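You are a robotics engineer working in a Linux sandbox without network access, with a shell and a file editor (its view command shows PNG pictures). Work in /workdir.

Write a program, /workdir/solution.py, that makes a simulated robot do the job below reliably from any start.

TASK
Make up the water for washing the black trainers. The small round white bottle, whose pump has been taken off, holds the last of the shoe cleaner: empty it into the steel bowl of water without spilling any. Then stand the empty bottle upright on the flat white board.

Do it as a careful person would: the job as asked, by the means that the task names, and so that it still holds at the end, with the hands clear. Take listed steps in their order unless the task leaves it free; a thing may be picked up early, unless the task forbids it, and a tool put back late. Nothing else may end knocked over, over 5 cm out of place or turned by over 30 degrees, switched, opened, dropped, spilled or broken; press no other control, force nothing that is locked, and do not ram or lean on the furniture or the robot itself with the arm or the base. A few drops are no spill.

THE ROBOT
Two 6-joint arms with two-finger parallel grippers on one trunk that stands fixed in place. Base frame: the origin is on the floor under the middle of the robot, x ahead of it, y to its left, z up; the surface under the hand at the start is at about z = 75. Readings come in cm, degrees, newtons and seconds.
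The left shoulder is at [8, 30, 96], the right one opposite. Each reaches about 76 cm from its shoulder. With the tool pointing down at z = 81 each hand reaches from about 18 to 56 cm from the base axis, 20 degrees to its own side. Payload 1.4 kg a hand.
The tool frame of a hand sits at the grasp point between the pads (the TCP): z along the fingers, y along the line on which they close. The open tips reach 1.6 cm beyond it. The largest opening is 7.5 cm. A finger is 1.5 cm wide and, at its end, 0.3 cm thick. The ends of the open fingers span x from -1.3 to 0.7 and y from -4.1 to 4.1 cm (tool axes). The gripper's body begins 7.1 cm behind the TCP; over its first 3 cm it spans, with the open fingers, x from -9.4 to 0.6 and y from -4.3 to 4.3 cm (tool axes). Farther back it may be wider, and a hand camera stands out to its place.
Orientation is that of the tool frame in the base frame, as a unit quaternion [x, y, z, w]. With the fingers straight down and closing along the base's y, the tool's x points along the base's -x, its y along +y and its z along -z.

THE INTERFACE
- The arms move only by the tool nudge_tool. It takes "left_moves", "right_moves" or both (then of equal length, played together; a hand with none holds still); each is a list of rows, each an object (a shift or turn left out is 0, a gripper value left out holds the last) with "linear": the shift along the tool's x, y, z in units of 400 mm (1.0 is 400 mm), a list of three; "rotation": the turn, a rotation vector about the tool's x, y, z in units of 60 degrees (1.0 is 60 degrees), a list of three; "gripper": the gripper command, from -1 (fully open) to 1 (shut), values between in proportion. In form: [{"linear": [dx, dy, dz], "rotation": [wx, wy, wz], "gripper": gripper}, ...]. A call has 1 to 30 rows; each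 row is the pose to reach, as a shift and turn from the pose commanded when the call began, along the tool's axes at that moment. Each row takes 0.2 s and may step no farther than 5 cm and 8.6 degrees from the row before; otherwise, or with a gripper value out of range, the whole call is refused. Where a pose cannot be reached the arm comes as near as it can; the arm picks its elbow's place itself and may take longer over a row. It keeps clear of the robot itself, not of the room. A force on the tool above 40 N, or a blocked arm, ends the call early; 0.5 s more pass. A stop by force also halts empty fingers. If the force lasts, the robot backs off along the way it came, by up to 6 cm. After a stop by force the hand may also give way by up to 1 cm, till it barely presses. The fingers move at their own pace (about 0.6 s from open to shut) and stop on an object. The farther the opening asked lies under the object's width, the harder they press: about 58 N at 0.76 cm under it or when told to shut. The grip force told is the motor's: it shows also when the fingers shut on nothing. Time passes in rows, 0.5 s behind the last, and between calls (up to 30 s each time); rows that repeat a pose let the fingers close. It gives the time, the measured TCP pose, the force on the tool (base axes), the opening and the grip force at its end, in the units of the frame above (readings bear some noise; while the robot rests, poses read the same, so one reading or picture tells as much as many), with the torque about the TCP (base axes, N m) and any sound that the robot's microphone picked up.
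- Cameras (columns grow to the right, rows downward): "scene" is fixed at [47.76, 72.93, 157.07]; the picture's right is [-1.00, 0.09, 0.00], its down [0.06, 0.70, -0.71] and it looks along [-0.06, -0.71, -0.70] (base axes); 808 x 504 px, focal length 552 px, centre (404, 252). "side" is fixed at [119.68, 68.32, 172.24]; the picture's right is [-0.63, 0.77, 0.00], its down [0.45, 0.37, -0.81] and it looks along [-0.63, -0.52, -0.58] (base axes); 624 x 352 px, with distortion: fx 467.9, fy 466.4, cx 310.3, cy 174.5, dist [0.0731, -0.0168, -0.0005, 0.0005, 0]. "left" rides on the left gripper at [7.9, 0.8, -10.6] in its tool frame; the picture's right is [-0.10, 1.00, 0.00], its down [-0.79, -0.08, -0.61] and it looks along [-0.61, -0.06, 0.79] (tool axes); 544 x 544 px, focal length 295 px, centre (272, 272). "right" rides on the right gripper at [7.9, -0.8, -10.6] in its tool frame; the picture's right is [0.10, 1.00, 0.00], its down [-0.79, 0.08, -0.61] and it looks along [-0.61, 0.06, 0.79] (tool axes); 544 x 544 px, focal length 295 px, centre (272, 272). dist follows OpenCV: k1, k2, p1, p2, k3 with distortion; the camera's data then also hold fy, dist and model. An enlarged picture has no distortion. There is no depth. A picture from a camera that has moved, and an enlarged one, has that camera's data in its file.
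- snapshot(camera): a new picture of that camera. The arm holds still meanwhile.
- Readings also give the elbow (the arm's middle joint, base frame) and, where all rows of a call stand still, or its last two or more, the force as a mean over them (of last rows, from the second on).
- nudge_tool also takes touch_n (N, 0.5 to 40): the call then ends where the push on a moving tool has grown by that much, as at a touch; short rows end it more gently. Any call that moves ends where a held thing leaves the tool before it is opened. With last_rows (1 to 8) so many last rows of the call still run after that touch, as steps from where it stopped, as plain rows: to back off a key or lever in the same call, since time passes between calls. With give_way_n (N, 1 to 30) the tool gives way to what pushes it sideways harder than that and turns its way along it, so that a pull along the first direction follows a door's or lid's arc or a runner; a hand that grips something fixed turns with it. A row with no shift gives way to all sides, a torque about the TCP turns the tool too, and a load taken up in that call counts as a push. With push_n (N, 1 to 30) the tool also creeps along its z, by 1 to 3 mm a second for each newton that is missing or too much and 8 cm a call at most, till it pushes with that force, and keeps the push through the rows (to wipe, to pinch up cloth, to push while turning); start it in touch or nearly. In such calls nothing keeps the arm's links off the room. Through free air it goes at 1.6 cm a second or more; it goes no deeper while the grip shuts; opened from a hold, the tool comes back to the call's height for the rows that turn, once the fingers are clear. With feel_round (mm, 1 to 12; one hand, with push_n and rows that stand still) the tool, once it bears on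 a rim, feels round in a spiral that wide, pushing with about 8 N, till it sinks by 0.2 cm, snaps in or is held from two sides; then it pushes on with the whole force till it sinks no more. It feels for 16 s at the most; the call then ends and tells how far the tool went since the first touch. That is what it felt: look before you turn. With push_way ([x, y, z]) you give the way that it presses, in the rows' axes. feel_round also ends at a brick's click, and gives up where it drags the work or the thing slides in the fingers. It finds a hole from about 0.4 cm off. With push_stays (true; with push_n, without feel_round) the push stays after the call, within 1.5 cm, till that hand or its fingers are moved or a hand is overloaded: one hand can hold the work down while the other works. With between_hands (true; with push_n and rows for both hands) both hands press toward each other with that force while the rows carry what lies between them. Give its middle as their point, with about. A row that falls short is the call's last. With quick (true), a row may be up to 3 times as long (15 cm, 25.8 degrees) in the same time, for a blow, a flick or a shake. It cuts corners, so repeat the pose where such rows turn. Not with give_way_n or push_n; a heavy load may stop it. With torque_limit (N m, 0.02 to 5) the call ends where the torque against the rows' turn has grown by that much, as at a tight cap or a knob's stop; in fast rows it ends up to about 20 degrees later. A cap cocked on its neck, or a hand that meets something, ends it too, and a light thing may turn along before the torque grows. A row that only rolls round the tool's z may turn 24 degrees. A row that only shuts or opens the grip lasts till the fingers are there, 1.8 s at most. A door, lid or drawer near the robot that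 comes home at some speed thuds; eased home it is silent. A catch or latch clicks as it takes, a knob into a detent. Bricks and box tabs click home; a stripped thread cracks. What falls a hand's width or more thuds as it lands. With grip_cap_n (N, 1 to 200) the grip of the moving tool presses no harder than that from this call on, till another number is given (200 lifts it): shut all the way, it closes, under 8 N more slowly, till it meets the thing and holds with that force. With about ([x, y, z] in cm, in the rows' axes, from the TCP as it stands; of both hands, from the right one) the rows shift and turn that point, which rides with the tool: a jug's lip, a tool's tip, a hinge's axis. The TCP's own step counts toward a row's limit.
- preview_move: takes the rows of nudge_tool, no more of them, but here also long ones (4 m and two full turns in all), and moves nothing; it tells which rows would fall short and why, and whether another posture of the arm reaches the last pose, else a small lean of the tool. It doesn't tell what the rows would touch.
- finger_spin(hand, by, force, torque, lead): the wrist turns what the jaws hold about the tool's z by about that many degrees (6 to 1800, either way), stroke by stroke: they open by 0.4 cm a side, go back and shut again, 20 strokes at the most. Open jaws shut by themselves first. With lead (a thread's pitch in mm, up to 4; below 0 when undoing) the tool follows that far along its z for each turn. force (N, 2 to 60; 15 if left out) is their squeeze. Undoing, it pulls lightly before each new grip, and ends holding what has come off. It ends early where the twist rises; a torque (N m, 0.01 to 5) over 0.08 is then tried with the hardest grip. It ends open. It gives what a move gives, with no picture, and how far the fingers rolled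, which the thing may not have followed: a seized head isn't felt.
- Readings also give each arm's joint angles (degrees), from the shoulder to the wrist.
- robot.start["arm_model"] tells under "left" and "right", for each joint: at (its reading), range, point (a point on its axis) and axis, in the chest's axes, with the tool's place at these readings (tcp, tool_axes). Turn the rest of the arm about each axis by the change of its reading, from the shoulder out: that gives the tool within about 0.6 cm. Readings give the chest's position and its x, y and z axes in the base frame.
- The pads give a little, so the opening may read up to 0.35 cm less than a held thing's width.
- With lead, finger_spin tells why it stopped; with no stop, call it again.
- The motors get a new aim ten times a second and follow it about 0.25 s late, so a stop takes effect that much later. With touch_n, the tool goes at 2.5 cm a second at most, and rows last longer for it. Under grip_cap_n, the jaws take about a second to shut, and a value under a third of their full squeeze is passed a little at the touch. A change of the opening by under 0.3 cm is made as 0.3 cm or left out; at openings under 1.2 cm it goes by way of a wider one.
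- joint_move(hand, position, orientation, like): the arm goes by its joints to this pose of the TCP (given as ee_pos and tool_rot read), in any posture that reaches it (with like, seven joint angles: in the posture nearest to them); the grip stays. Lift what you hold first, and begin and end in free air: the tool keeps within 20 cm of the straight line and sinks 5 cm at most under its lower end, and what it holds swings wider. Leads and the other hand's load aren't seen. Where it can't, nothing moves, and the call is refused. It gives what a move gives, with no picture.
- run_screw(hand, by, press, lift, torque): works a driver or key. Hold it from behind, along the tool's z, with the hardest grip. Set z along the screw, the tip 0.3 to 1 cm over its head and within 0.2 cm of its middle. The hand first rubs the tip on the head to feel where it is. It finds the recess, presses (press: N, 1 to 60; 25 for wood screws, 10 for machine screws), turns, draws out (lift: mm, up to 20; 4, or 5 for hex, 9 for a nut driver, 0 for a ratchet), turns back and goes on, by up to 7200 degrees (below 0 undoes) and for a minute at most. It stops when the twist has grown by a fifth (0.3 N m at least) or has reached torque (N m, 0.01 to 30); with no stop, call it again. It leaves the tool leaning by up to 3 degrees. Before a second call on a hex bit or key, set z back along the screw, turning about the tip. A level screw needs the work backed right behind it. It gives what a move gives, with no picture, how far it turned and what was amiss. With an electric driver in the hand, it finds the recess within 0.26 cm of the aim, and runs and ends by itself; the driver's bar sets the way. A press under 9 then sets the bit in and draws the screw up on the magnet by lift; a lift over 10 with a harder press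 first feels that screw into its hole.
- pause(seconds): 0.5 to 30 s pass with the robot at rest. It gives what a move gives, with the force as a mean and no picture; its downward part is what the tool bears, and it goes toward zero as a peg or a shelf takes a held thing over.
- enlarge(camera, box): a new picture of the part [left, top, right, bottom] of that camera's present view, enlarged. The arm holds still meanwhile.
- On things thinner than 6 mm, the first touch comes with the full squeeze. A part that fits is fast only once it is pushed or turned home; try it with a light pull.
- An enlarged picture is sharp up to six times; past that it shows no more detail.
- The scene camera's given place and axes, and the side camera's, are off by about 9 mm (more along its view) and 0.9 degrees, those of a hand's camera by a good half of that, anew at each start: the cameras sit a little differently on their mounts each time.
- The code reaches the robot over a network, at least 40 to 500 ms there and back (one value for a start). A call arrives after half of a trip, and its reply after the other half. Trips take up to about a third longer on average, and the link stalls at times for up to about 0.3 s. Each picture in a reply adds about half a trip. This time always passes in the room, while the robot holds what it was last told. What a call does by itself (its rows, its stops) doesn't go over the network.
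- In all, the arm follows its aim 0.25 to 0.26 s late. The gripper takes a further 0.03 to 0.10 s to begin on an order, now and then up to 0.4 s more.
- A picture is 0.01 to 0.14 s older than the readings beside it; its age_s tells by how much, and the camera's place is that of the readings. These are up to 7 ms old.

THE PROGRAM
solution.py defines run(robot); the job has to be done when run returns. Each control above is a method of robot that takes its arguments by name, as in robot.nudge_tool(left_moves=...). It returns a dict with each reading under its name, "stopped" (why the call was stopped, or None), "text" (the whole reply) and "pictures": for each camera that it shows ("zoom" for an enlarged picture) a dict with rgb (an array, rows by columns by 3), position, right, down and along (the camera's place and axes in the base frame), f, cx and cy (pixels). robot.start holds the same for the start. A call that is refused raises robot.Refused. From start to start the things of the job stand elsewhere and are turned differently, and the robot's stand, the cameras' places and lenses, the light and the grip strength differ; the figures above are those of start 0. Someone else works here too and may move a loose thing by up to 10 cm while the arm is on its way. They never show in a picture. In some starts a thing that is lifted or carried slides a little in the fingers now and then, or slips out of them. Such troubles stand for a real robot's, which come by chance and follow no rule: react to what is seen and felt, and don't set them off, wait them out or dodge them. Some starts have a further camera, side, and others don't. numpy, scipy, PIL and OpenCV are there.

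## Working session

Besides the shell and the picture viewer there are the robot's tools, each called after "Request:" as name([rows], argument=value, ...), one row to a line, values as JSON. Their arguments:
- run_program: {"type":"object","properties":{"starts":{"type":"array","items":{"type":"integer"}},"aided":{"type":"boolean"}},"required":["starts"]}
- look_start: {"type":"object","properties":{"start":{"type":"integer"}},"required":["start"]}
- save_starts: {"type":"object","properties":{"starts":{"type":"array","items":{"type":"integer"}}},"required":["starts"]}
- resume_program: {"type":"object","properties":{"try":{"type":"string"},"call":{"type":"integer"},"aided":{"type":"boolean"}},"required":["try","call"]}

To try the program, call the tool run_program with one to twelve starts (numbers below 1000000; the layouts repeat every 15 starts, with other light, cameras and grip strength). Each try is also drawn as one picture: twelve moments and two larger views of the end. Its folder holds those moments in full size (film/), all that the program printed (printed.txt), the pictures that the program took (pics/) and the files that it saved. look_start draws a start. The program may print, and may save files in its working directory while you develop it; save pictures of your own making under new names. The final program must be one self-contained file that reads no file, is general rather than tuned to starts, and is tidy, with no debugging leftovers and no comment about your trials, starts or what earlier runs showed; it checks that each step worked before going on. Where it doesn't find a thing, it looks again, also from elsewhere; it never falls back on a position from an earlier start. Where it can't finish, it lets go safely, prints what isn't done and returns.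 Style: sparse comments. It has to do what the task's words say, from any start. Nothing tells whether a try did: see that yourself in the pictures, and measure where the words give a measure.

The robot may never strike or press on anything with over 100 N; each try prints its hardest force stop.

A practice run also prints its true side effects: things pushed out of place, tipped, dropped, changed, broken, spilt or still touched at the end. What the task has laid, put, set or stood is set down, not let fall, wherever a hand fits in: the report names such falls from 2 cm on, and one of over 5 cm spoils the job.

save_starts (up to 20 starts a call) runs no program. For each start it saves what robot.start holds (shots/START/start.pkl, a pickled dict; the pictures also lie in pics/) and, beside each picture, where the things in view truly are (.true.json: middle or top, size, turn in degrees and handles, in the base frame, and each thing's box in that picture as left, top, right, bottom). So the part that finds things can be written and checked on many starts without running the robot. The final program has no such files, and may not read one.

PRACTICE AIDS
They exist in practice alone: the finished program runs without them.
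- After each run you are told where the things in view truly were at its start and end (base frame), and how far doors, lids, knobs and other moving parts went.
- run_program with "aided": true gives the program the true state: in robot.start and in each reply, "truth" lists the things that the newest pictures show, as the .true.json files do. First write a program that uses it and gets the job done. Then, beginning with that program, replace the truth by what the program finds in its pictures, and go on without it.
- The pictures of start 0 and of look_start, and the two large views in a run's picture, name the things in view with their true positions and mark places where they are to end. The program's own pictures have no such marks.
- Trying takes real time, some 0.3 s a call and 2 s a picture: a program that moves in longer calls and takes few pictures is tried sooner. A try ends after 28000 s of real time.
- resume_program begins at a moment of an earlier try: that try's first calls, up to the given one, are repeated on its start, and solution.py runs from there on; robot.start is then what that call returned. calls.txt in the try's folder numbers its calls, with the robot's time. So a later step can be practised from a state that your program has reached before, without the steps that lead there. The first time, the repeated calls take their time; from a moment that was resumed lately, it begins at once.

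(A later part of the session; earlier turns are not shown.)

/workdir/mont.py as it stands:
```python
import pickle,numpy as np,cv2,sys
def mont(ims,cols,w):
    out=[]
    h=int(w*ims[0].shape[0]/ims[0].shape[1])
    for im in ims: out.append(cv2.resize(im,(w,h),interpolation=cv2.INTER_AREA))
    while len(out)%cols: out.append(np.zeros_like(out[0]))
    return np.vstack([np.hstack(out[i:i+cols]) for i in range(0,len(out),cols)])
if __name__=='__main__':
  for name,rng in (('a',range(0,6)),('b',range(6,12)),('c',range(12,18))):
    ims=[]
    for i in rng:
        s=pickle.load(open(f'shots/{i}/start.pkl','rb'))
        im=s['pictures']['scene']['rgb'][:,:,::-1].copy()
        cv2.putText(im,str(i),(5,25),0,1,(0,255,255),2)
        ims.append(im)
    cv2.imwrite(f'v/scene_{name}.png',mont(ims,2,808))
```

View /workdir/v/scene_a.png

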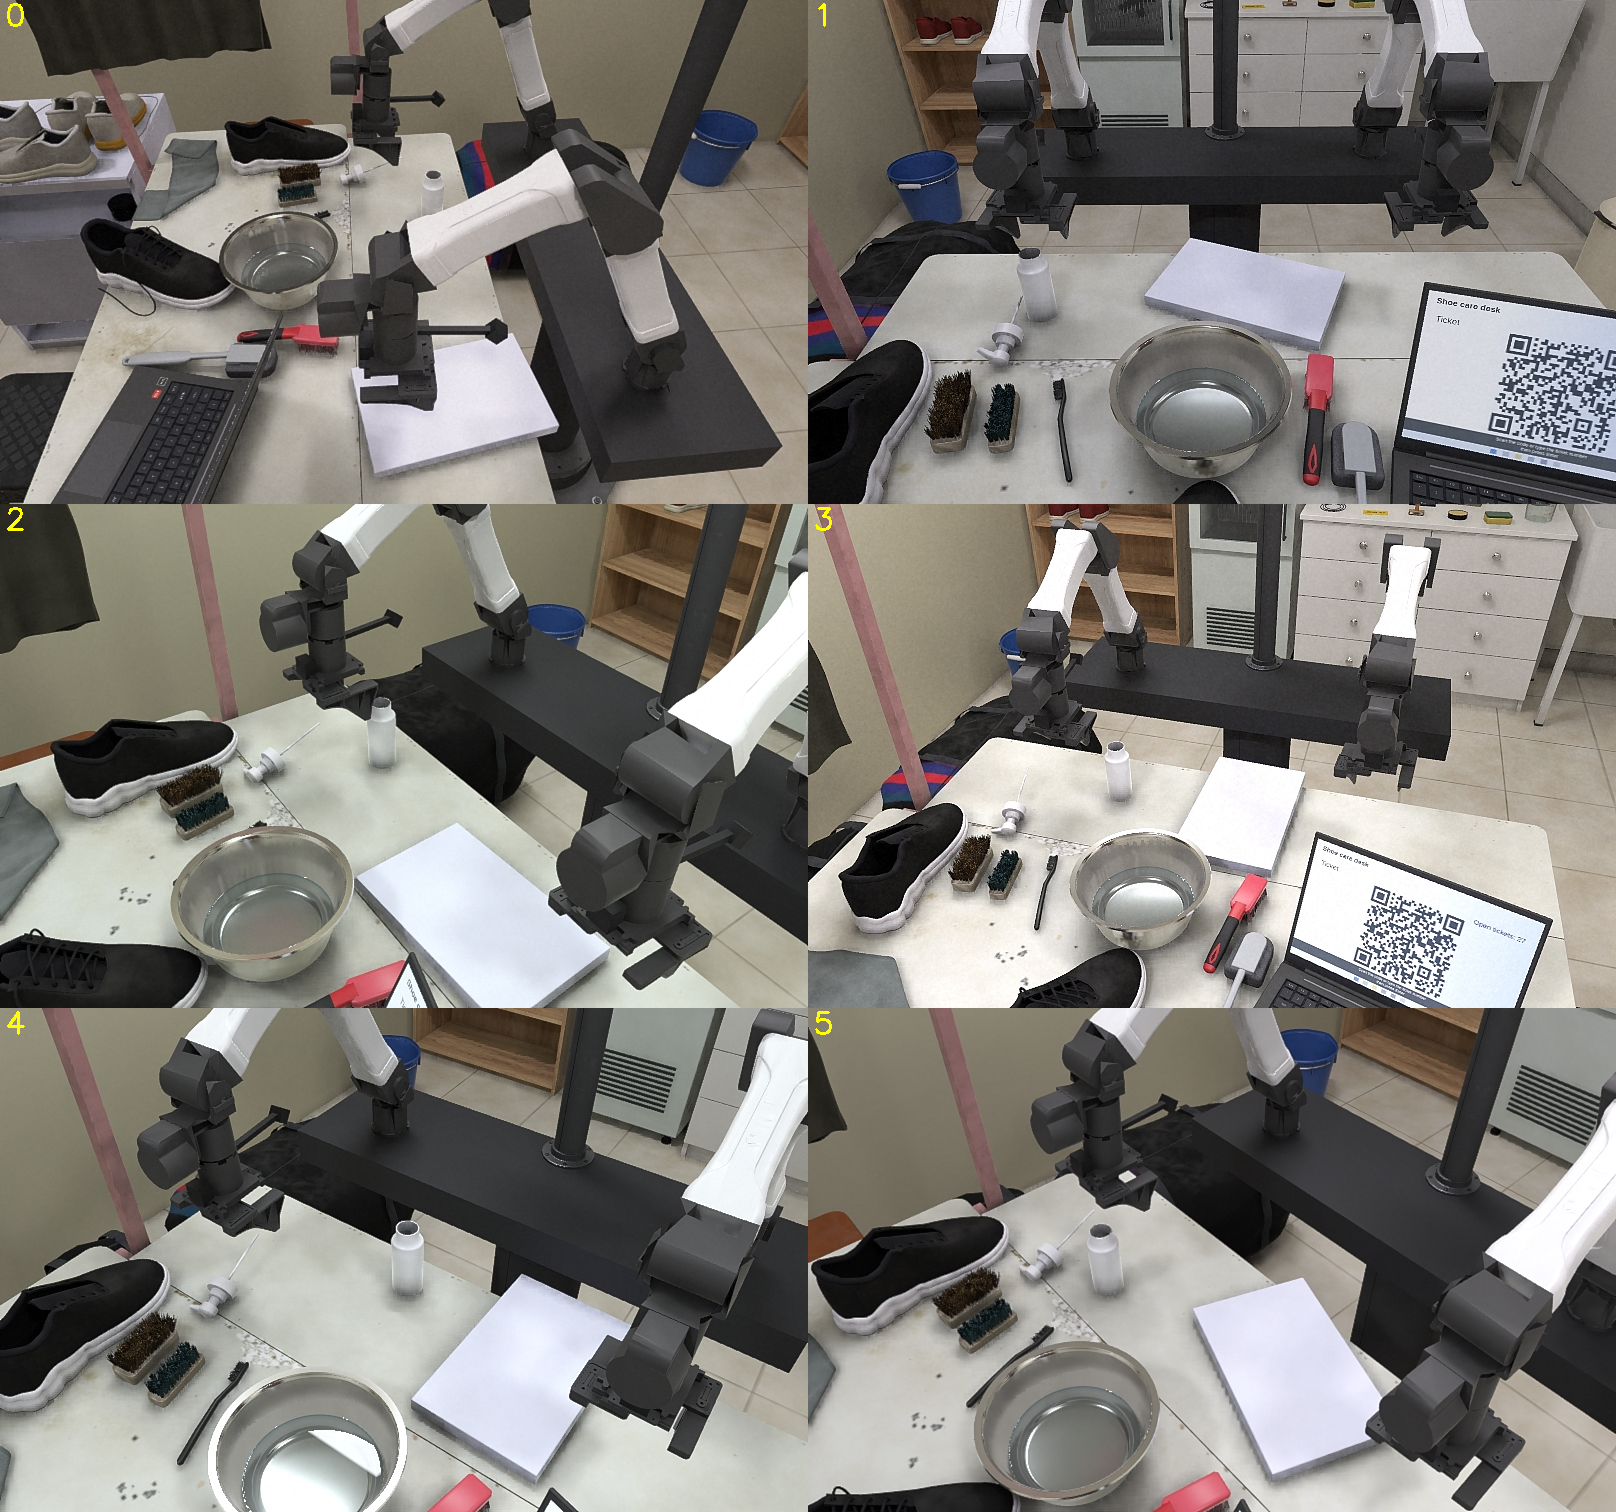

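View /workdir/v/scene_b.png

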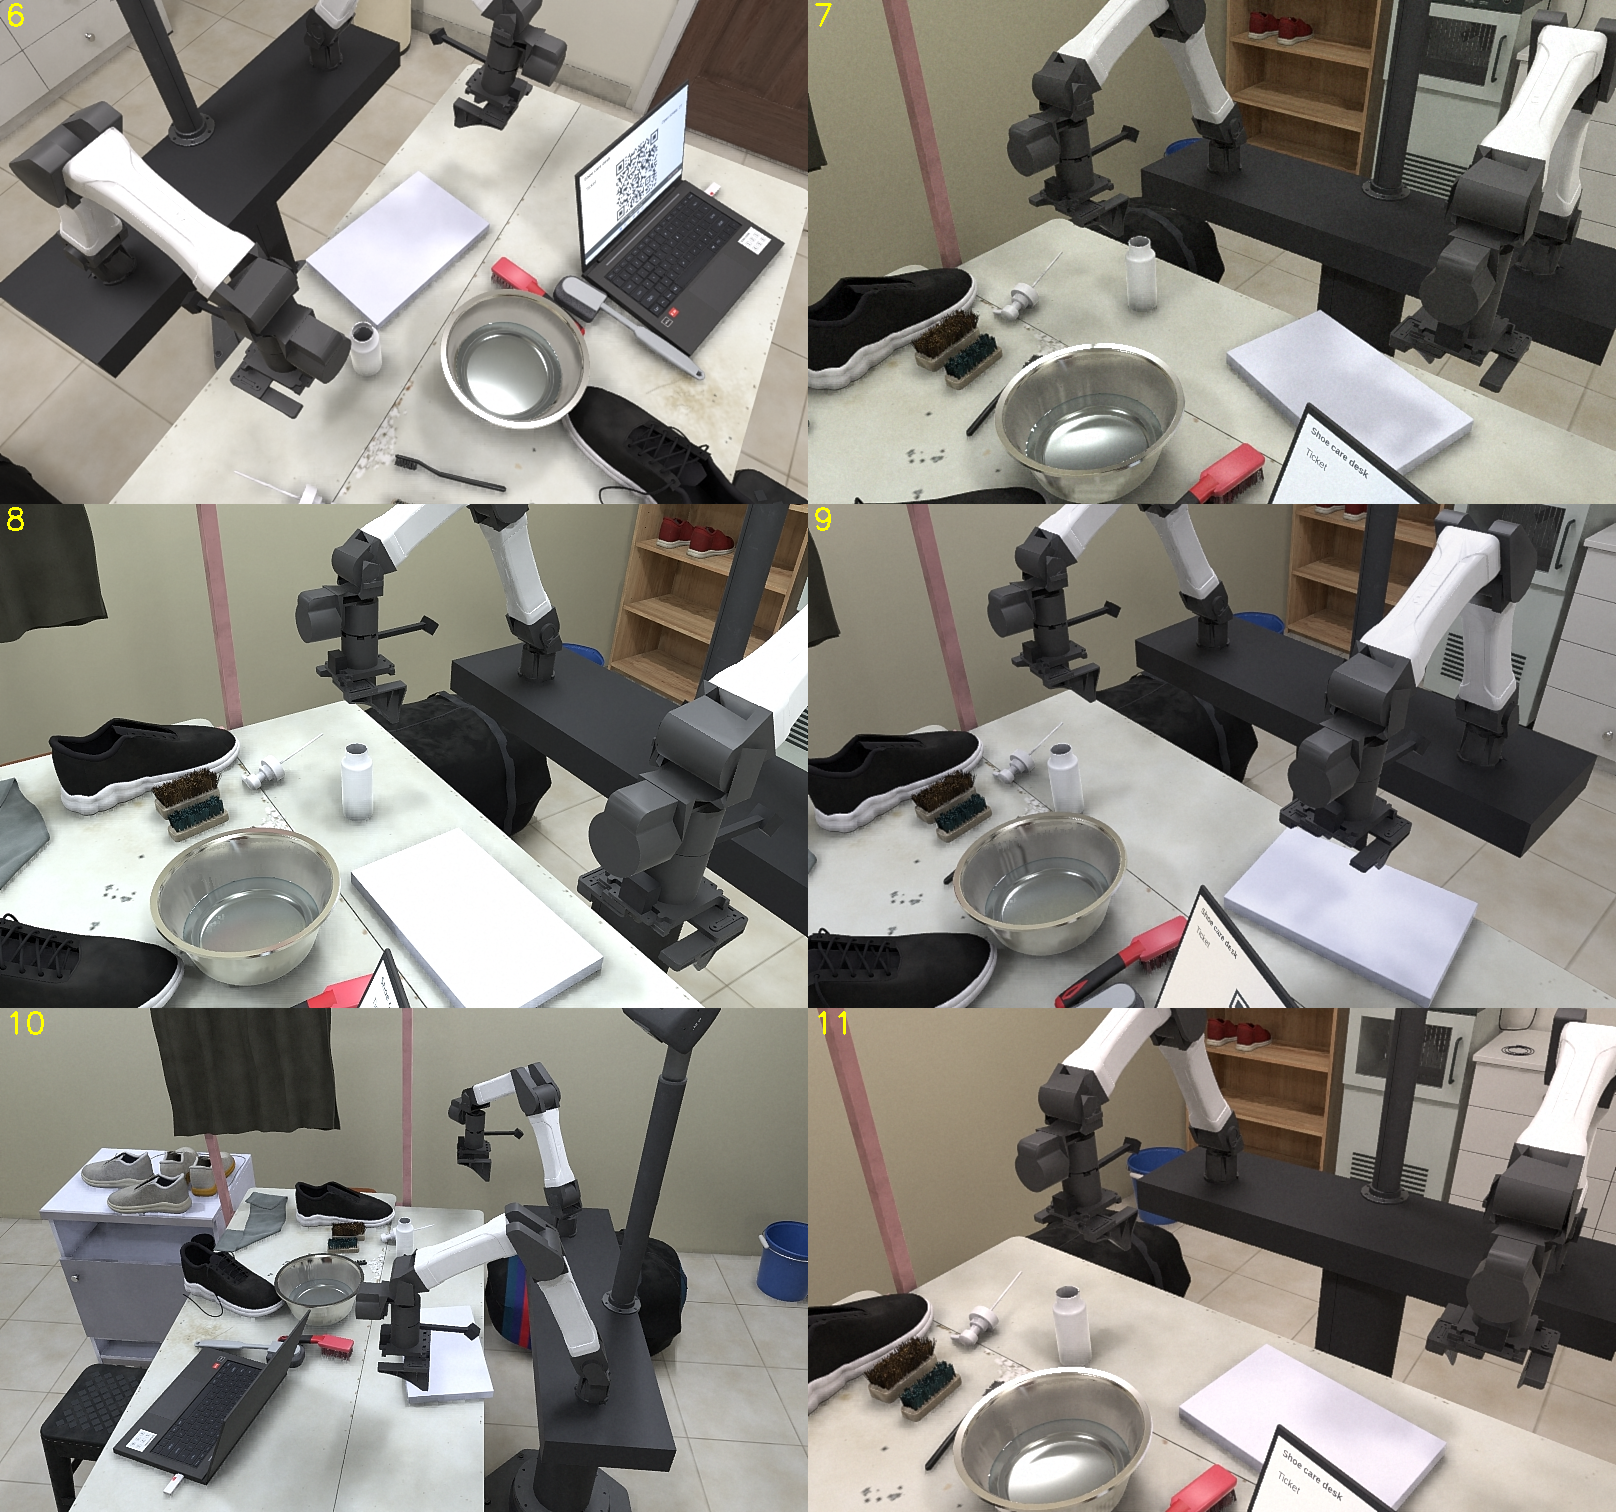

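View /workdir/v/scene_c.png

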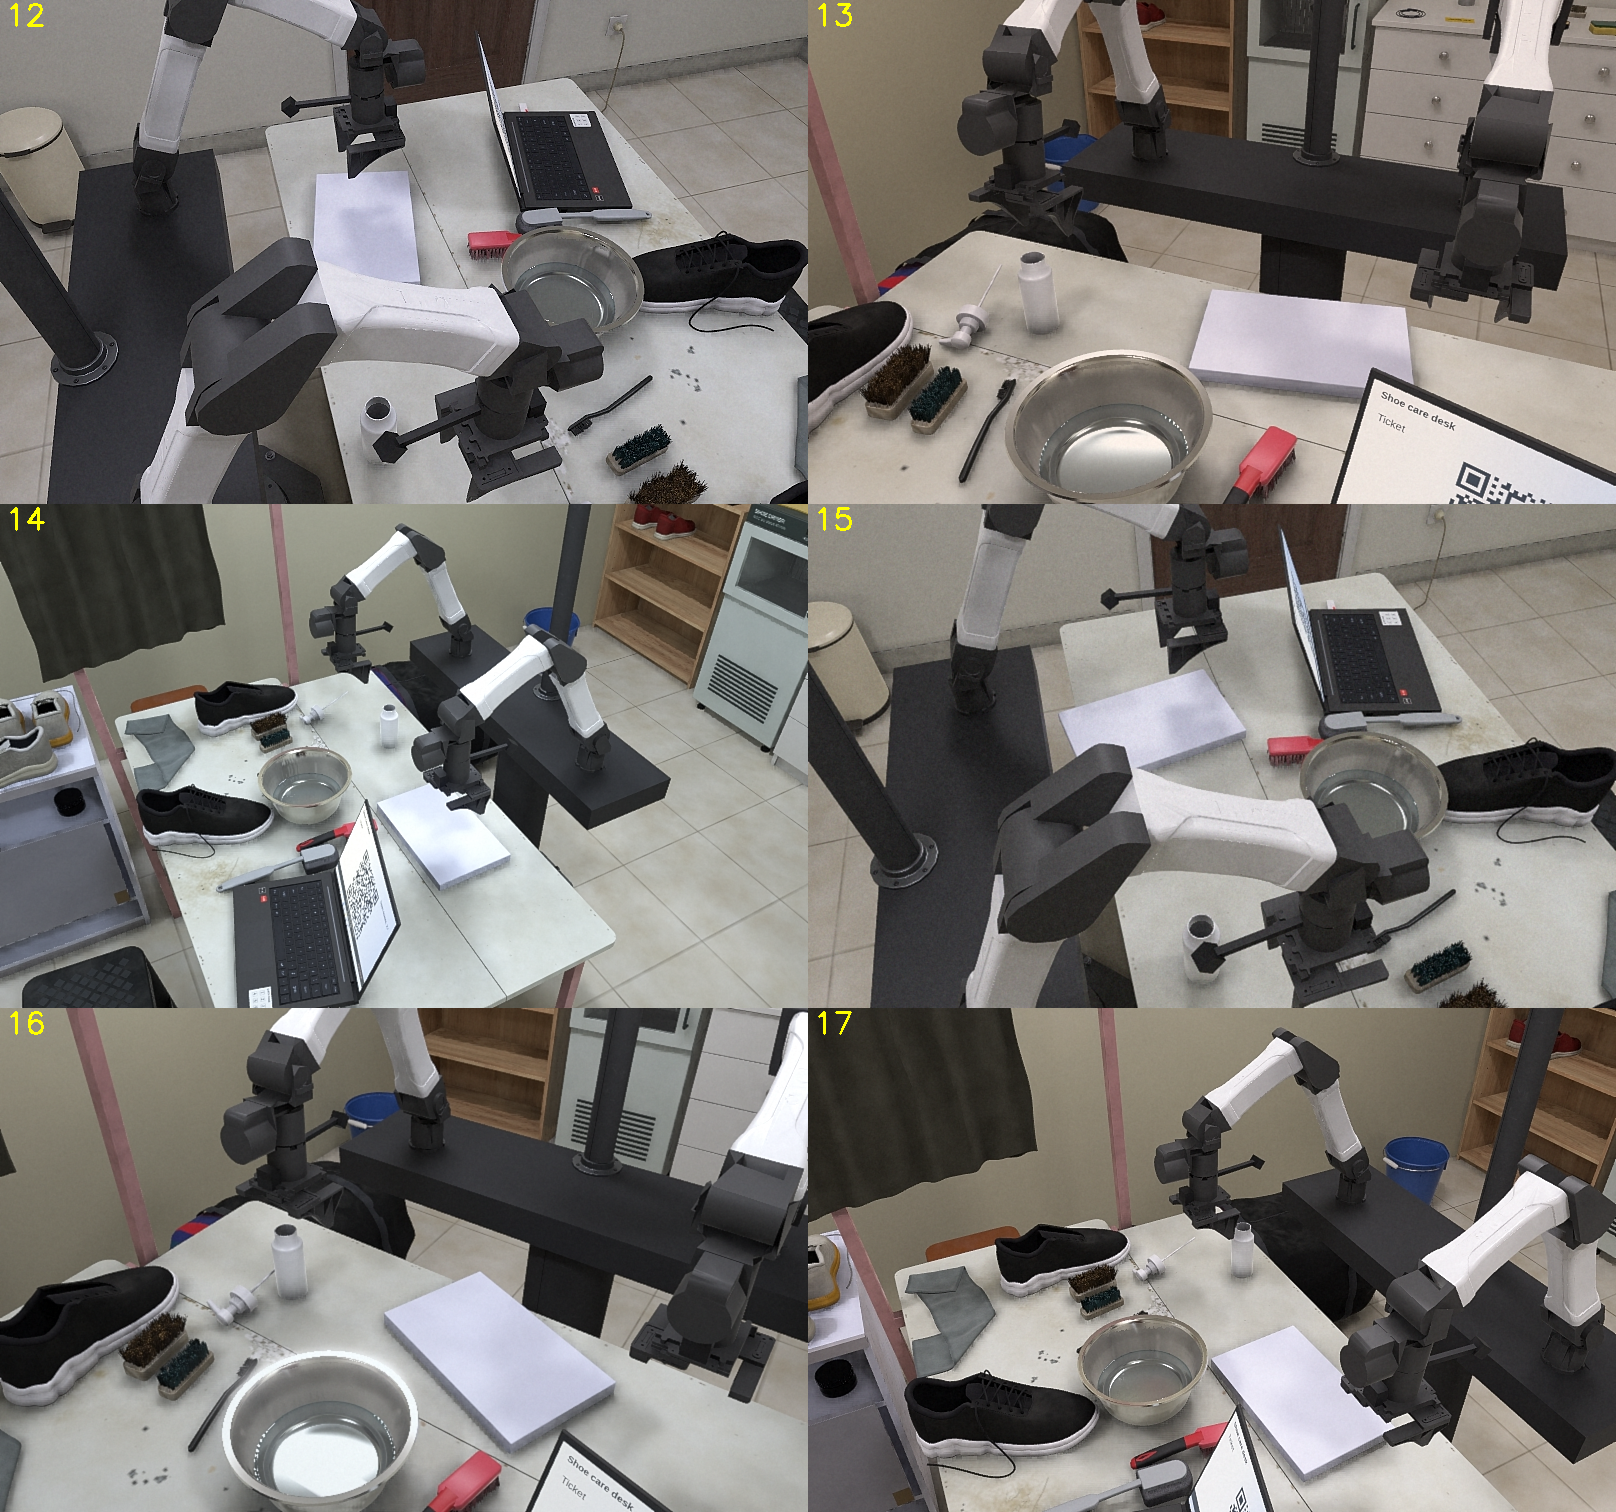

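```bash
cd /workdir; cat > solution.py <<'E'
import numpy as np, cv2, json
def run(robot):
    s=robot.start
    print([k for k in s]); print(json.dumps(s.get('truth'))[:1500])
    print([a for a in dir(robot) if not a.startswith('_')])
    r=robot.enlarge(camera='scene',box=[250,20,450,300])
    print(r['text']); print({k:(v if k!='rgb' else v.shape) for k,v in r['pictures']['zoom'].items()}, list(r))
    r=robot.enlarge(camera='scene',box=[330,180,430,280])
    print({k:(v if k!='rgb' else v.shape) for k,v in r['pictures']['zoom'].items()})
    r=robot.snapshot(camera='right')
    print(r['text'], list(r['pictures']))
    rows=[{'linear':[0,0,-0.05*(i+1)]} for i in range(6)]
    r=robot.preview_move(right_moves=rows); print(r)
    r=robot.nudge_tool(right_moves=rows,left_moves=rows)
    print(r['text'], list(r['pictures']), list(r))
    r=robot.pause(seconds=1); print(r['text'])
E
```

```text
(no output)
```

Request:
run_program(starts=[2], aided=true)

```text
start 2: the program ran to its end; ended at 6 s after 6 calls; force stops 0; side effects: none; picture: runs/002_start2/film.png
truly, at the start (base frame, cm): foam cleaner bottle middle [35.4, -28.6, 81.2], turned 142.0 degrees; steel bowl middle [68.7, -4.4, 79.8], turned 90.0 degrees; white shelf board middle [44.8, 9.0, 76.1], turned -87.0 degrees; pump collar middle [48.1, -38.0, 78.4], turned 142.0 degrees; foam cleaner pump middle [56.2, -36.8, 76.3], slid to -0.0 (shut 0.0, open 1.3); stiff nylon shoe brush middle [67.5, -30.8, 76.8], turned 99.0 degrees; horsehair shoe brush middle [67.1, -37.6, 77.2], turned 99.0 degrees; narrow detail brush middle [68.2, -22.7, 75.5], turned 107.0 degrees; red sole brush middle [67.6, 10.9, 77.0], turned 78.0 degrees; laptop lid middle [72.8, 36.8, 86.6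], turned to 111.0 degrees (shut 0.0, open 111.0); tongue of the black left trainer middle [69.8, -48.1, 83.8], turned to -0.0 degrees (shut 0.0, open 50.0); black left trainer middle [69.6, -47.9, 81.1], turned 98.0 degrees; laptop grave key middle [78.4, 21.5, 76.5], slid to -0.0 (shut 0.0, open 0.2); laptop one key middle [78.9, 23.4, 76.5], slid to -0.0 (shut 0.0, open 0.2); laptop two key middle [79.4, 25.2, 76.5], slid to -0.0 (shut 0.0, open 0.2); long-handled scouring brush middle [83.2, 13.8, 76.7], turned 83.0 degrees
truly, at the end (base frame, cm): foam cleaner bottle middle [35.4, -28.6, 81.2], turned 142.0 degrees; steel bowl middle [68.7, -4.4, 79.8], turned 90.0 degrees; white shelf board middle [44.8, 9.0, 76.1], turned -87.0 degrees; pump collar middle [48.1, -38.0, 78.4], turned 142.0 degrees; foam cleaner pump middle [56.2, -36.8, 76.3], slid to -0.0 (shut 0.0, open 1.3); stiff nylon shoe brush middle [67.5, -30.8, 76.8], turned 99.0 degrees; laptop lid middle [72.8, 36.8, 86.6], turned to 111.0 degrees (shut 0.0, open 111.0); horsehair shoe brush middle [67.1, -37.6, 77.2], turned 99.0 degrees; narrow detail brush middle [68.2, -22.7, 75.5], turned 107.0 degrees; red sole brush middle [67.6, 10.9, 77.0], turned 78.0 degrees; tongue of the black left trainer middle [69.8, -48.1, 83.8], turned to -0.0 degrees (shut 0.0, open 50.0); black left trainer middle [69.6, -47.9, 81.1], turned 98.0 degrees
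truly, parts that move: foam cleaner pump slides from 0 (shut) to 13 (open) mm: -0 at the start, -0 to -0 on the way, -0 at the end; laptop lid turns from 0 (shut) to 111 (open) degrees: 111 at the start, 111 to 111 on the way, 111 at the end; tongue of the black left trainer turns from 0 (shut) to 50 (open) degrees: -0 at the start, -0 to -0 on the way, -0 at the end; laptop grave key slides from 0 (shut) to 2 (open) mm: -0 at the start, -0 to -0 on the way, -0 at the end; laptop one key slides from 0 (shut) to 2 (open) mm: -0 at the start, -0 to -0 on the way, -0 at the end; laptop two key slides from 0 (shut) to 2 (open) mm: -0 at the start, -0 to -0 on the way, -0 at the end
3.4, 76.5], 'handles': [[78.9, 23.4, 76.6]], 'moves': 'slides', 'axis': [0.0, 0.0, -1.0], 'now': -0.0, 'shut_open': [0.0, 0.2]}, {'name': 'laptop two key', 'centre': [79.4, 25.2, 76.5], 'handles': [[79.4, 25.2, 76.6]], 'moves': 'slides', 'axis': [0.0, 0.0, -1.0], 'now': -0.0, 'shut_open': [0.0, 0.2]}, {'name': 'long-handled scouring brush', 'centre': [83.2, 13.8, 76.7], 'size': [6.2, 28.0, 3.7], 'yaw': 83.0, 'tilt': 0, 'foot_top_z': [74.9, 78.6]}], 'pictures': {}}
t: 4.3
left_ee_pos: [39.62, 30.04, 100.39]
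left_tool_rot: [0.003, 1.0, 0.0, -0.002]
left_wrist_force: [-3.4, -0.3, -3.1]
left_ft_torque: [0.01, -0.07, 0.02]
left_width: 7.5
left_grip_force: 0.0
left_joint angles: [0.0, 25.3, 0.0, 68.1, 86.8, 90.0, -0.3]
left_elbow: [19.29, 30.0, 119.9]
right_ee_pos: [39.66, -30.04, 100.35]
right_tool_rot: [-0.004, 1.0, -0.004, 0.0]
right_wrist_force: [-5.8, 0.6, -3.1]
right_ft_torque: [-0.01, -0.05, 0.01]
right_width: 7.5
right_grip_force: 0.1
right_joint angles: [0.2, 25.2, 0.0, 68.3, 86.5, 90.4, -0.3]
right_elbow: [19.2, -30.01, 119.91]
left joints allow a turn about the tool's z of: [120.0, -120.0]
right joints allow a turn about the tool's z of: [120.0, -120.0]
chest position: [-0.01, 0.01, 95.99]
chest axes: [[1.0, 0.0, 0.0], [0.0, 1.0, 0.0], [0.0, 0.0, 1.0]] [] ['stopped', 'text', 't', 'left_ee_pos', 'left_tool_rot', 'left_wrist_force', 'left_ft_torque', 'left_width', 'left_grip_force', 'left_joint angles', 'left_elbow', 'right_ee_pos', 'right_tool_rot', 'right_wrist_force', 'right_ft_torque', 'right_width', 'right_grip_force', 'right_joint angles', 'right_elbow', "left joints allow a turn about the tool's z of", "right joints allow a turn about the tool's z of", 'chest position', 'chest axes', 'truth', 'pictures']
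t: 6.3
left_ee_pos: [39.62, 30.01, 100.42]
left_tool_rot: [0.003, 1.0, 0.0, -0.002]
left_wrist_force: [-2.2, -0.6, -2.7]
left_mean force: [-3.0, 0.08, -2.23]
left_ft_torque: [-0.02, -0.02, 0.01]
left_width: 7.5
left_grip_force: 0.1
left_joint angles: [0.1, 25.3, 0.0, 68.0, 86.9, 90.1, -0.3]
left_elbow: [19.29, 30.0, 119.9]
right_ee_pos: [39.67, -29.99, 100.36]
right_tool_rot: [-0.004, 1.0, -0.004, 0.0]
right_wrist_force: [-3.4, 0.4, -2.1]
right_mean force: [-3.51, 0.04, -2.16]
right_ft_torque: [-0.03, -0.04, 0.01]
right_width: 7.5
right_grip_force: 0.1
right_joint angles: [0.3, 25.2, 0.0, 68.3, 86.5, 90.4, -0.3]
right_elbow: [19.21, -29.9, 119.9]
chest position: [-0.01, 0.01, 95.99]
chest axes: [[1.0, 0.0, 0.0], [0.0, 1.0, 0.0], [0.0, 0.0, 1.0]]
```

```bash
cd /workdir; ls -R runs/002_start2 | head -50; cut -c1-700 runs/002_start2/printed.txt | head -70; cat runs/002_start2/calls.txt
```

```text
runs/002_start2:
calls.txt
film
film.png
pics
printed.txt
solution.py

runs/002_start2/film:
00_0s.png
01_0s.png
02_0s.png
03_6s.png
04_6s.png
05_6s.png
06_6s.png
07_6s.png
08_6s.png
09_6s.png
10_6s.png
11_6s.png

runs/002_start2/pics:
000_left.json
000_left.png
000_right.json
000_right.png
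000_scene.json
000_scene.png
000_side.json
000_side.png
001_zoom.json
001_zoom.png
002_zoom.json
002_zoom.png
003_right.json
003_right.png
['stopped', 'text', 't', 'left_ee_pos', 'left_tool_rot', 'left_wrist_force', 'left_ft_torque', 'left_width', 'left_grip_force', 'left_joint angles', 'left_elbow', 'right_ee_pos', 'right_tool_rot', 'right_wrist_force', 'right_ft_torque', 'right_width', 'right_grip_force', 'right_joint angles', 'right_elbow', 'chest position', 'chest axes', 'truth', 'pictures', 'arm_model']
[{"name": "foam cleaner bottle", "centre": [35.4, -28.6, 81.2], "size": [4.9, 4.9, 12.4], "yaw": 142.0, "tilt": 0, "foot_top_z": [75.0, 87.3]}, {"name": "steel bowl", "centre": [68.7, -4.4, 79.8], "size": [22.6, 22.3, 9.6], "yaw": 90.0, "tilt": 0, "foot_top_z": [75.0, 84.6]}, {"name": "white shelf board", "centre": [44.8, 9.0, 76.1], "size": [30.0, 19.0, 2.2], "yaw": -87.0, "tilt": 0, "foot_top_z": [75.0, 77.2]}, {"name": "pump collar", "centre": [48.1, -38.0, 78.4], "size": [4.4, 4.4, 13.2], "yaw": 142.0, "tilt": 103, "foot_top_z": [74.2, 82.6]}, {"name": "foam cleaner pump", "centre": [56.2, -36.8, 76.3], "handles": [[57.2, -36.1, 76.2]], "moves": "slides", "axis": [-0.95, -0.2, 0.23], "no
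['Refused', 'start']
1.80 times; it has an f, cx and cy of its own
{'position': array([ 87.41,  54.93, 147.65]), 'right': array([-0.8209,  0.5711,  0.    ]), 'down': array([ 0.3409,  0.4899, -0.8024]), 'along': array([-0.4582, -0.6586, -0.5968]), 'f': 1246.3, 'cx': 501.2, 'cy': 417.6, 'age_s': 0.071, 'rgb': (504, 808, 3)} ['stopped', 'text', '1.80 times; it has an f, cx and cy of its own', 'truth', 'pictures']
{'position': array([ 87.41,  54.93, 147.65]), 'right': array([-0.8209,  0.5711,  0.    ]), 'down': array([ 0.3409,  0.4899, -0.8024]), 'along': array([-0.4582, -0.6586, -0.5968]), 'f': 3489.5, 'cx': 525.0, 'cy': 362.9, 'age_s': 0.069, 'rgb': (504, 808, 3)}
taken ['right']
{'stopped': None, 'text': 'every row is in reach', 'every row is in reach': '', 'truth': [{'name': 'foam cleaner bottle', 'centre': [35.4, -28.6, 81.2], 'size': [4.9, 4.9, 12.4], 'yaw': 142.0, 'tilt': 0, 'foot_top_z': [75.0, 87.3]}, {'name': 'steel bowl', 'centre': [68.7, -4.4, 79.8], 'size': [22.6, 22.3, 9.6], 'yaw': 90.0, 'tilt': 0, 'foot_top_z': [75.0, 84.6]}, {'name': 'white shelf board', 'centre': [44.8, 9.0, 76.1], 'size': [30.0, 19.0, 2.2], 'yaw': -87.0, 'tilt': 0, 'foot_top_z': [75.0, 77.2]}, {'name': 'pump collar', 'centre': [48.1, -38.0, 78.4], 'size': [4.4, 4.4, 13.2], 'yaw': 142.0, 'tilt': 103, 'foot_top_z': [74.2, 82.6]}, {'name': 'foam cleaner pump', 'centre': [56.2, -36.8, 76.
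t: 4.3
left_ee_pos: [39.62, 30.04, 100.39]
left_tool_rot: [0.003, 1.0, 0.0, -0.002]
left_wrist_force: [-3.4, -0.3, -3.1]
left_ft_torque: [0.01, -0.07, 0.02]
left_width: 7.5
left_grip_force: 0.0
left_joint angles: [0.0, 25.3, 0.0, 68.1, 86.8, 90.0, -0.3]
left_elbow: [19.29, 30.0, 119.9]
right_ee_pos: [39.66, -30.04, 100.35]
right_tool_rot: [-0.004, 1.0, -0.004, 0.0]
right_wrist_force: [-5.8, 0.6, -3.1]
right_ft_torque: [-0.01, -0.05, 0.01]
right_width: 7.5
right_grip_force: 0.1
right_joint angles: [0.2, 25.2, 0.0, 68.3, 86.5, 90.4, -0.3]
right_elbow: [19.2, -30.01, 119.91]
left joints allow a turn about the tool's z of: [120.0, -120.0]
right joints allow a turn about the tool's z of: [120.0, -120.0]
chest position: [-0.01, 0.01, 95.99]
chest axes: [[1.0, 0.0, 0.0], [0.0, 1.0, 0.0], [0.0, 0.0, 1.0]] [] ['stopped', 'text', 't', 'left_ee_pos', 'left_tool_rot', 'left_wrist_force', 'left_ft_torque', 'left_width', 'left_grip_force', 'left_joint angles', 'left_elbow', 'right_ee_pos', 'right_tool_rot', 'right_wrist_force', 'right_ft_torque', 'right_width', 'right_grip_force', 'right_joint angles', 'right_elbow', "left joints allow a turn about the tool's z of", "right joints allow a turn about the tool's z of", 'chest position', 'chest axes', 'truth', 'pictures']
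t: 6.3
left_ee_pos: [39.62, 30.01, 100.42]
left_tool_rot: [0.003, 1.0, 0.0, -0.002]
left_wrist_force: [-2.2, -0.6, -2.7]
left_mean force: [-3.0, 0.08, -2.23]
left_ft_torque: [-0.02, -0.02, 0.01]
left_width: 7.5
left_grip_force: 0.1
left_joint angles: [0.1, 25.3, 0.0, 68.0, 86.9, 90.1, -0.3]
left_elbow: [19.29, 30.0, 119.9]
right_ee_pos: [39.67, -29.99, 100.36]
right_tool_rot: [-0.004, 1.0, -0.004, 0.0]
right_wrist_force: [-3.4, 0.4, -2.1]
right_mean force: [-3.51, 0.04, -2.16]
right_ft_torque: [-0.03, -0.04, 0.01]
right_width: 7.5
right_grip_force: 0.1
right_joint angles: [0.3, 25.2, 0.0, 68.3, 86.5, 90.4, -0.3]
right_elbow: [19.21, -29.9, 119.9]
chest position: [-0.01, 0.01, 95.99]
chest axes: [[1.0, 0.0, 0.0], [0.0, 1.0, 0.0], [0.0, 0.0, 1.0]]
1 0.3 s enlarge
2 0.9 s enlarge
3 1.6 s snapshot
4 2.2 s preview_move
5 4.3 s nudge_tool
6 6.3 s pause
```

View /workdir/runs/002_start2/film.png

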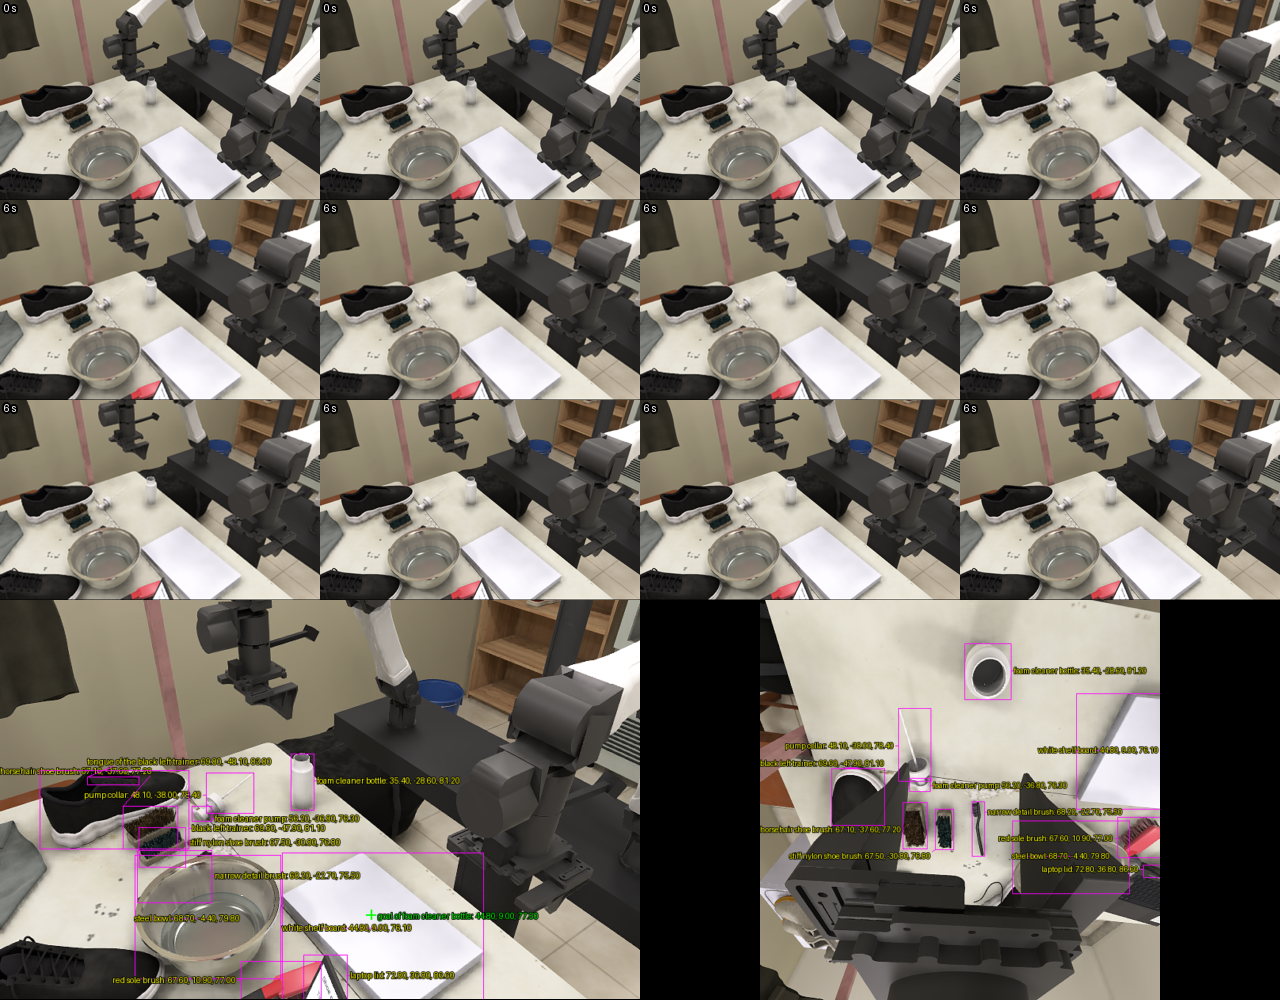

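```bash
cd /workdir; python3 -c "
import cv2,numpy as np
a=cv2.imread('runs/002_start2/pics/001_zoom.png');b=cv2.imread('runs/002_start2/pics/002_zoom.png')
cv2.imwrite('v/t.png',np.hstack([a,b]))
import pickle
from mont import mont
ims=[]
for i in range(15):
    s=pickle.load(open(f'shots/{i}/start.pkl','rb'))
    im=s['pictures']['right']['rgb'][:,:,::-1].copy()
    cv2.putText(im,str(i),(5,35),0,1.4,(0,255,255),3); ims.append(im)
cv2.imwrite('v/right.png',mont(ims,5,320))
"
```

```text
(no output)
```

View /workdir/v/t.png

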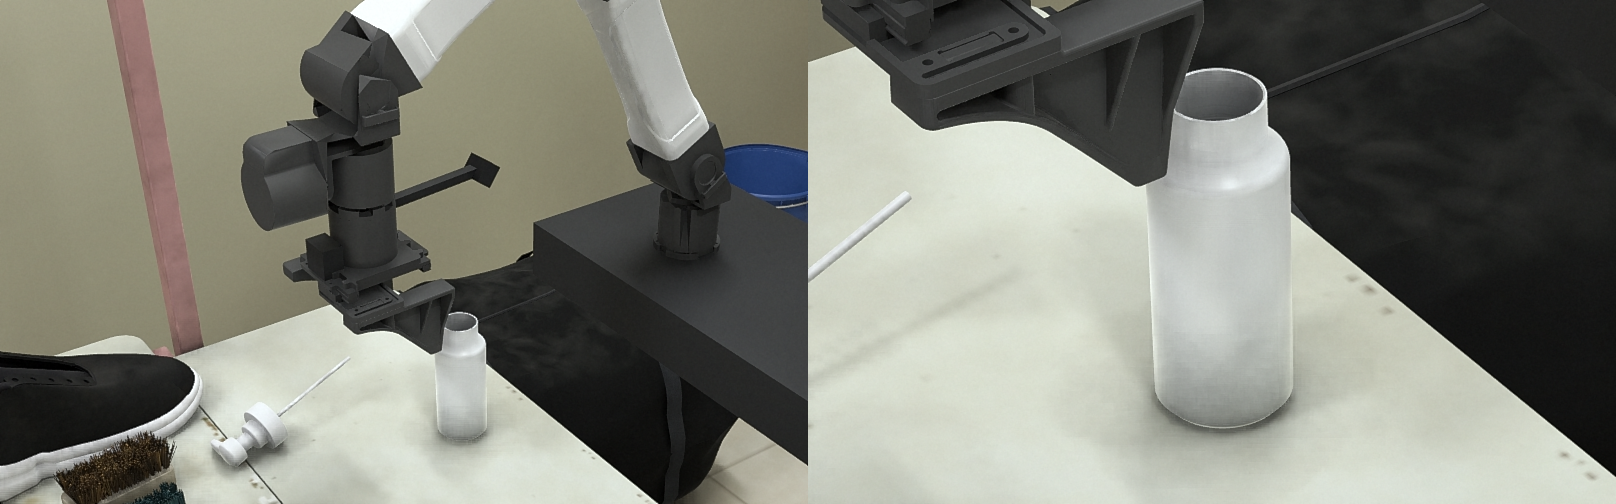

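View /workdir/v/right.png

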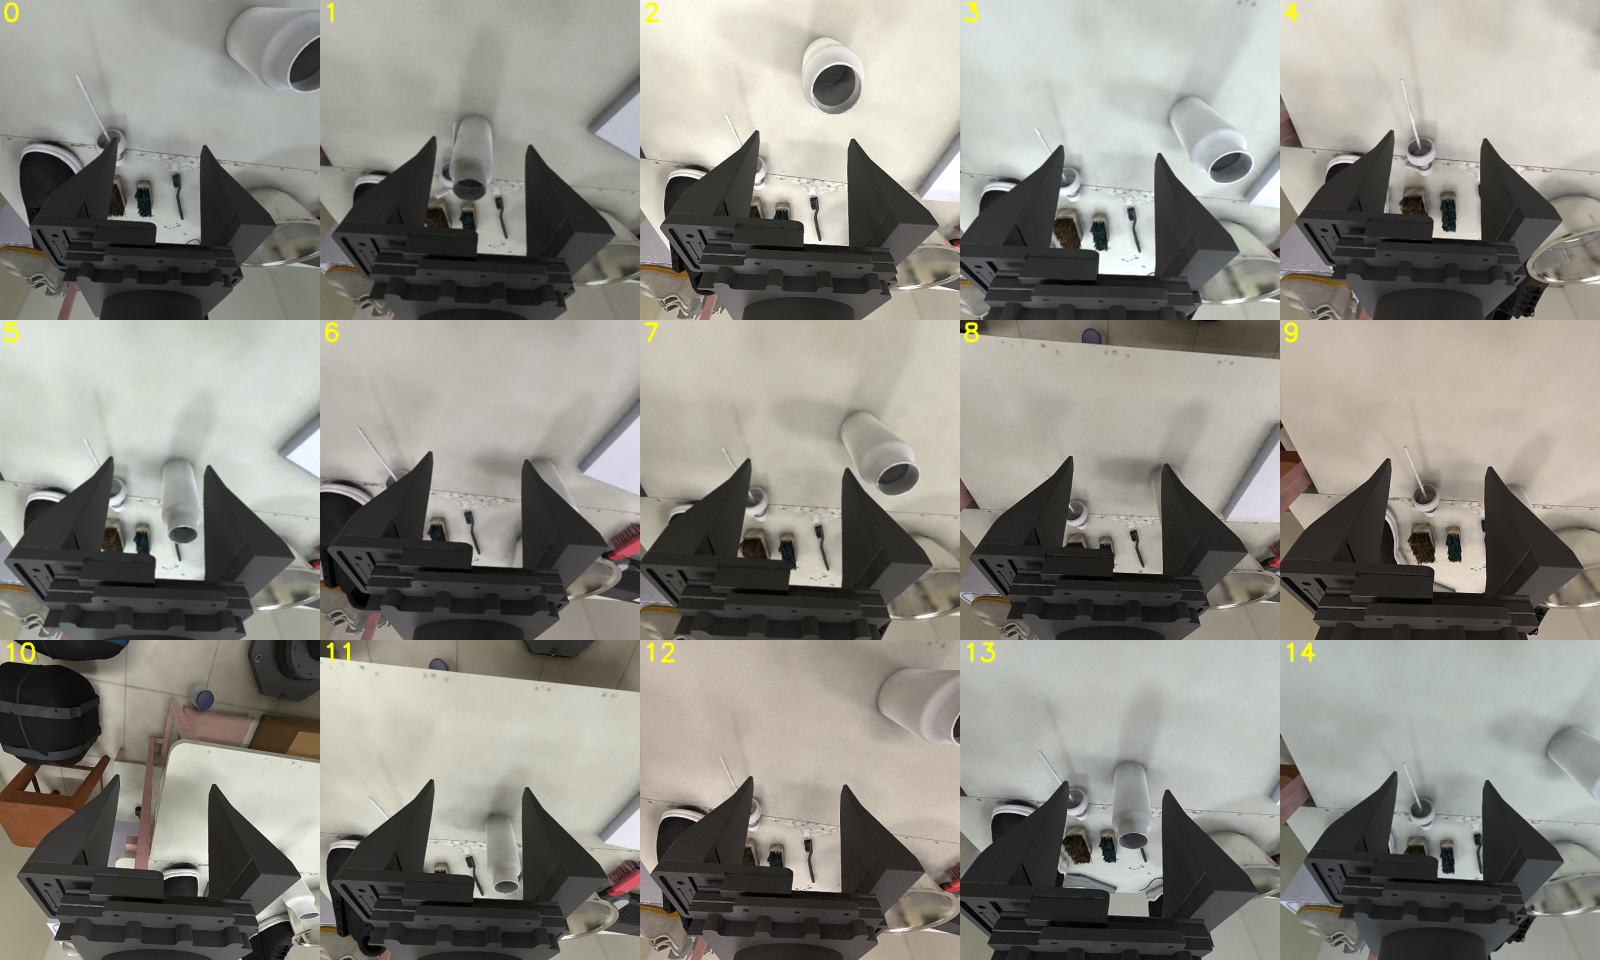

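```bash
cd /workdir; cat > lib.py <<'E'
import numpy as np, cv2, json, pickle, glob
def load(png):
    c=json.load(open(png[:-4]+'.json'))
    c={k:(np.array(v) if isinstance(v,list) else v) for k,v in c.items()}
    c['rgb']=cv2.imread(png)[:,:,::-1].copy()
    return c
def project(c,P):
    d=np.asarray(P,float)-c['position']
    z=d@c['along']; x=d@c['right']/z; y=d@c['down']/z
    if 'dist' in c:
        k1,k2,p1,p2,k3=c['dist']; r2=x*x+y*y; g=1+k1*r2+k2*r2*r2+k3*r2**3
        x,y=x*g+2*p1*x*y+p2*(r2+2*x*x), y*g+p1*(r2+2*y*y)+2*p2*x*y
    return np.stack([c['cx']+c['f']*x,c['cy']+c.get('fy',c['f'])*y],-1)
def ray(c,u,v):
    d=c['along']+c['right']*(u-c['cx'])/c['f']+c['down']*(v-c['cy'])/c.get('fy',c['f'])
    return d/np.linalg.norm(d)
def onz(c,u,v,z):
    d=ray(c,u,v); return c['position']+d*(z-c['position'][2])/d[2]
def truth(i):
    T={}
    for f in glob.glob(f'/workdir/shots/{i}/pics/*.true.json'):
        for t in json.load(open(f))['things']: T[t['name']]=t
    return T
def start(i): return pickle.load(open(f'/workdir/shots/{i}/start.pkl','rb'))
def circ(c,r,z,n=60):
    a=np.linspace(0,2*np.pi,n,endpoint=False)
    return np.stack([c[0]+r*np.cos(a),c[1]+r*np.sin(a),np.full(n,z)],1)
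E
python3 -c "
from lib import *
c=load('runs/002_start2/pics/002_zoom.png')
im=cv2.resize(c['rgb'][:,:,::-1],None,fx=2.5,fy=2.5,interpolation=cv2.INTER_CUBIC)
b=[35.4,-28.6]
top=project(c,[35.4,-28.6,87.35]); print(top)
off=np.array([412,95])-top; print(off)
for r,z in [(1.6,87.35),(1.6,85.7),(2.45,84.2),(2.45,75.3)]:
    p=(project(c,circ(b,r,z))+off)*2.5
    for q in p: cv2.circle(im,tuple(q.astype(int)),1,(0,0,255),-1)
cv2.imwrite('v/t.png',im[100:1150,750:1350])
# plank corners
s=start(2)['pictures']['scene']
for z in (86,88,90): print(z,onz(s,422,647-504,z),onz(s,494,625-504,z))
s=start(0)['pictures']['scene']
for z in (86,88,90): print(z,onz(s,484,124,z),onz(s,600,462,z),onz(s,781,444,z))
s=start(14)['pictures']['scene']
for z in (86,88,90): print(z,onz(s,410,642-504,z),onz(s,586,806-504,z),onz(s,670,775-504,z))
print(onz(s,615,940-504,75),onz(s,380,673-504,75),onz(s,116,707-504,75))
"
```

```text
[372.78645977  50.90966933]
[39.21354023 44.09033067]
86 [ 17.54109184 -39.53018685  86.        ] [  0.21105763 -38.87113464  86.        ]
88 [ 19.80772308 -36.46578501  88.        ] [  3.03989599 -35.82811324  88.        ]
90 [ 22.07435433 -33.40138316  90.        ] [  5.86873435 -32.78509184  90.        ]
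86 [ 18.08778865 -41.60040514  86.        ] [18.9447548  42.58703314 86.        ] [-6.3994578  42.33787909 86.        ]
88 [ 18.92280234 -38.37737418  88.        ] [19.75565237 43.44092274 88.        ] [-4.87534192 43.1987802  88.        ]
90 [ 19.75781602 -35.15434322  90.        ] [20.56654994 44.29481234 90.        ] [-3.35122604 44.05968131 90.        ]
86 [ 15.24454577 -52.42632662  86.        ] [15.68873967 35.96253092 86.        ] [-9.80665246 36.38562696 86.        ]
88 [ 16.97621143 -49.14851885  88.        ] [17.41210186 37.5880561  88.        ] [-7.60669635 38.00324305 88.        ]
90 [ 18.70787708 -45.87071108  90.        ] [19.13546405 39.21358127 90.        ] [-5.40674023 39.62085915 90.        ]
[27.60198572 62.74820101 75.        ] [ 24.3852464  -56.17667775  75.        ] [105.12017236 -75.11469518  75.        ]
```

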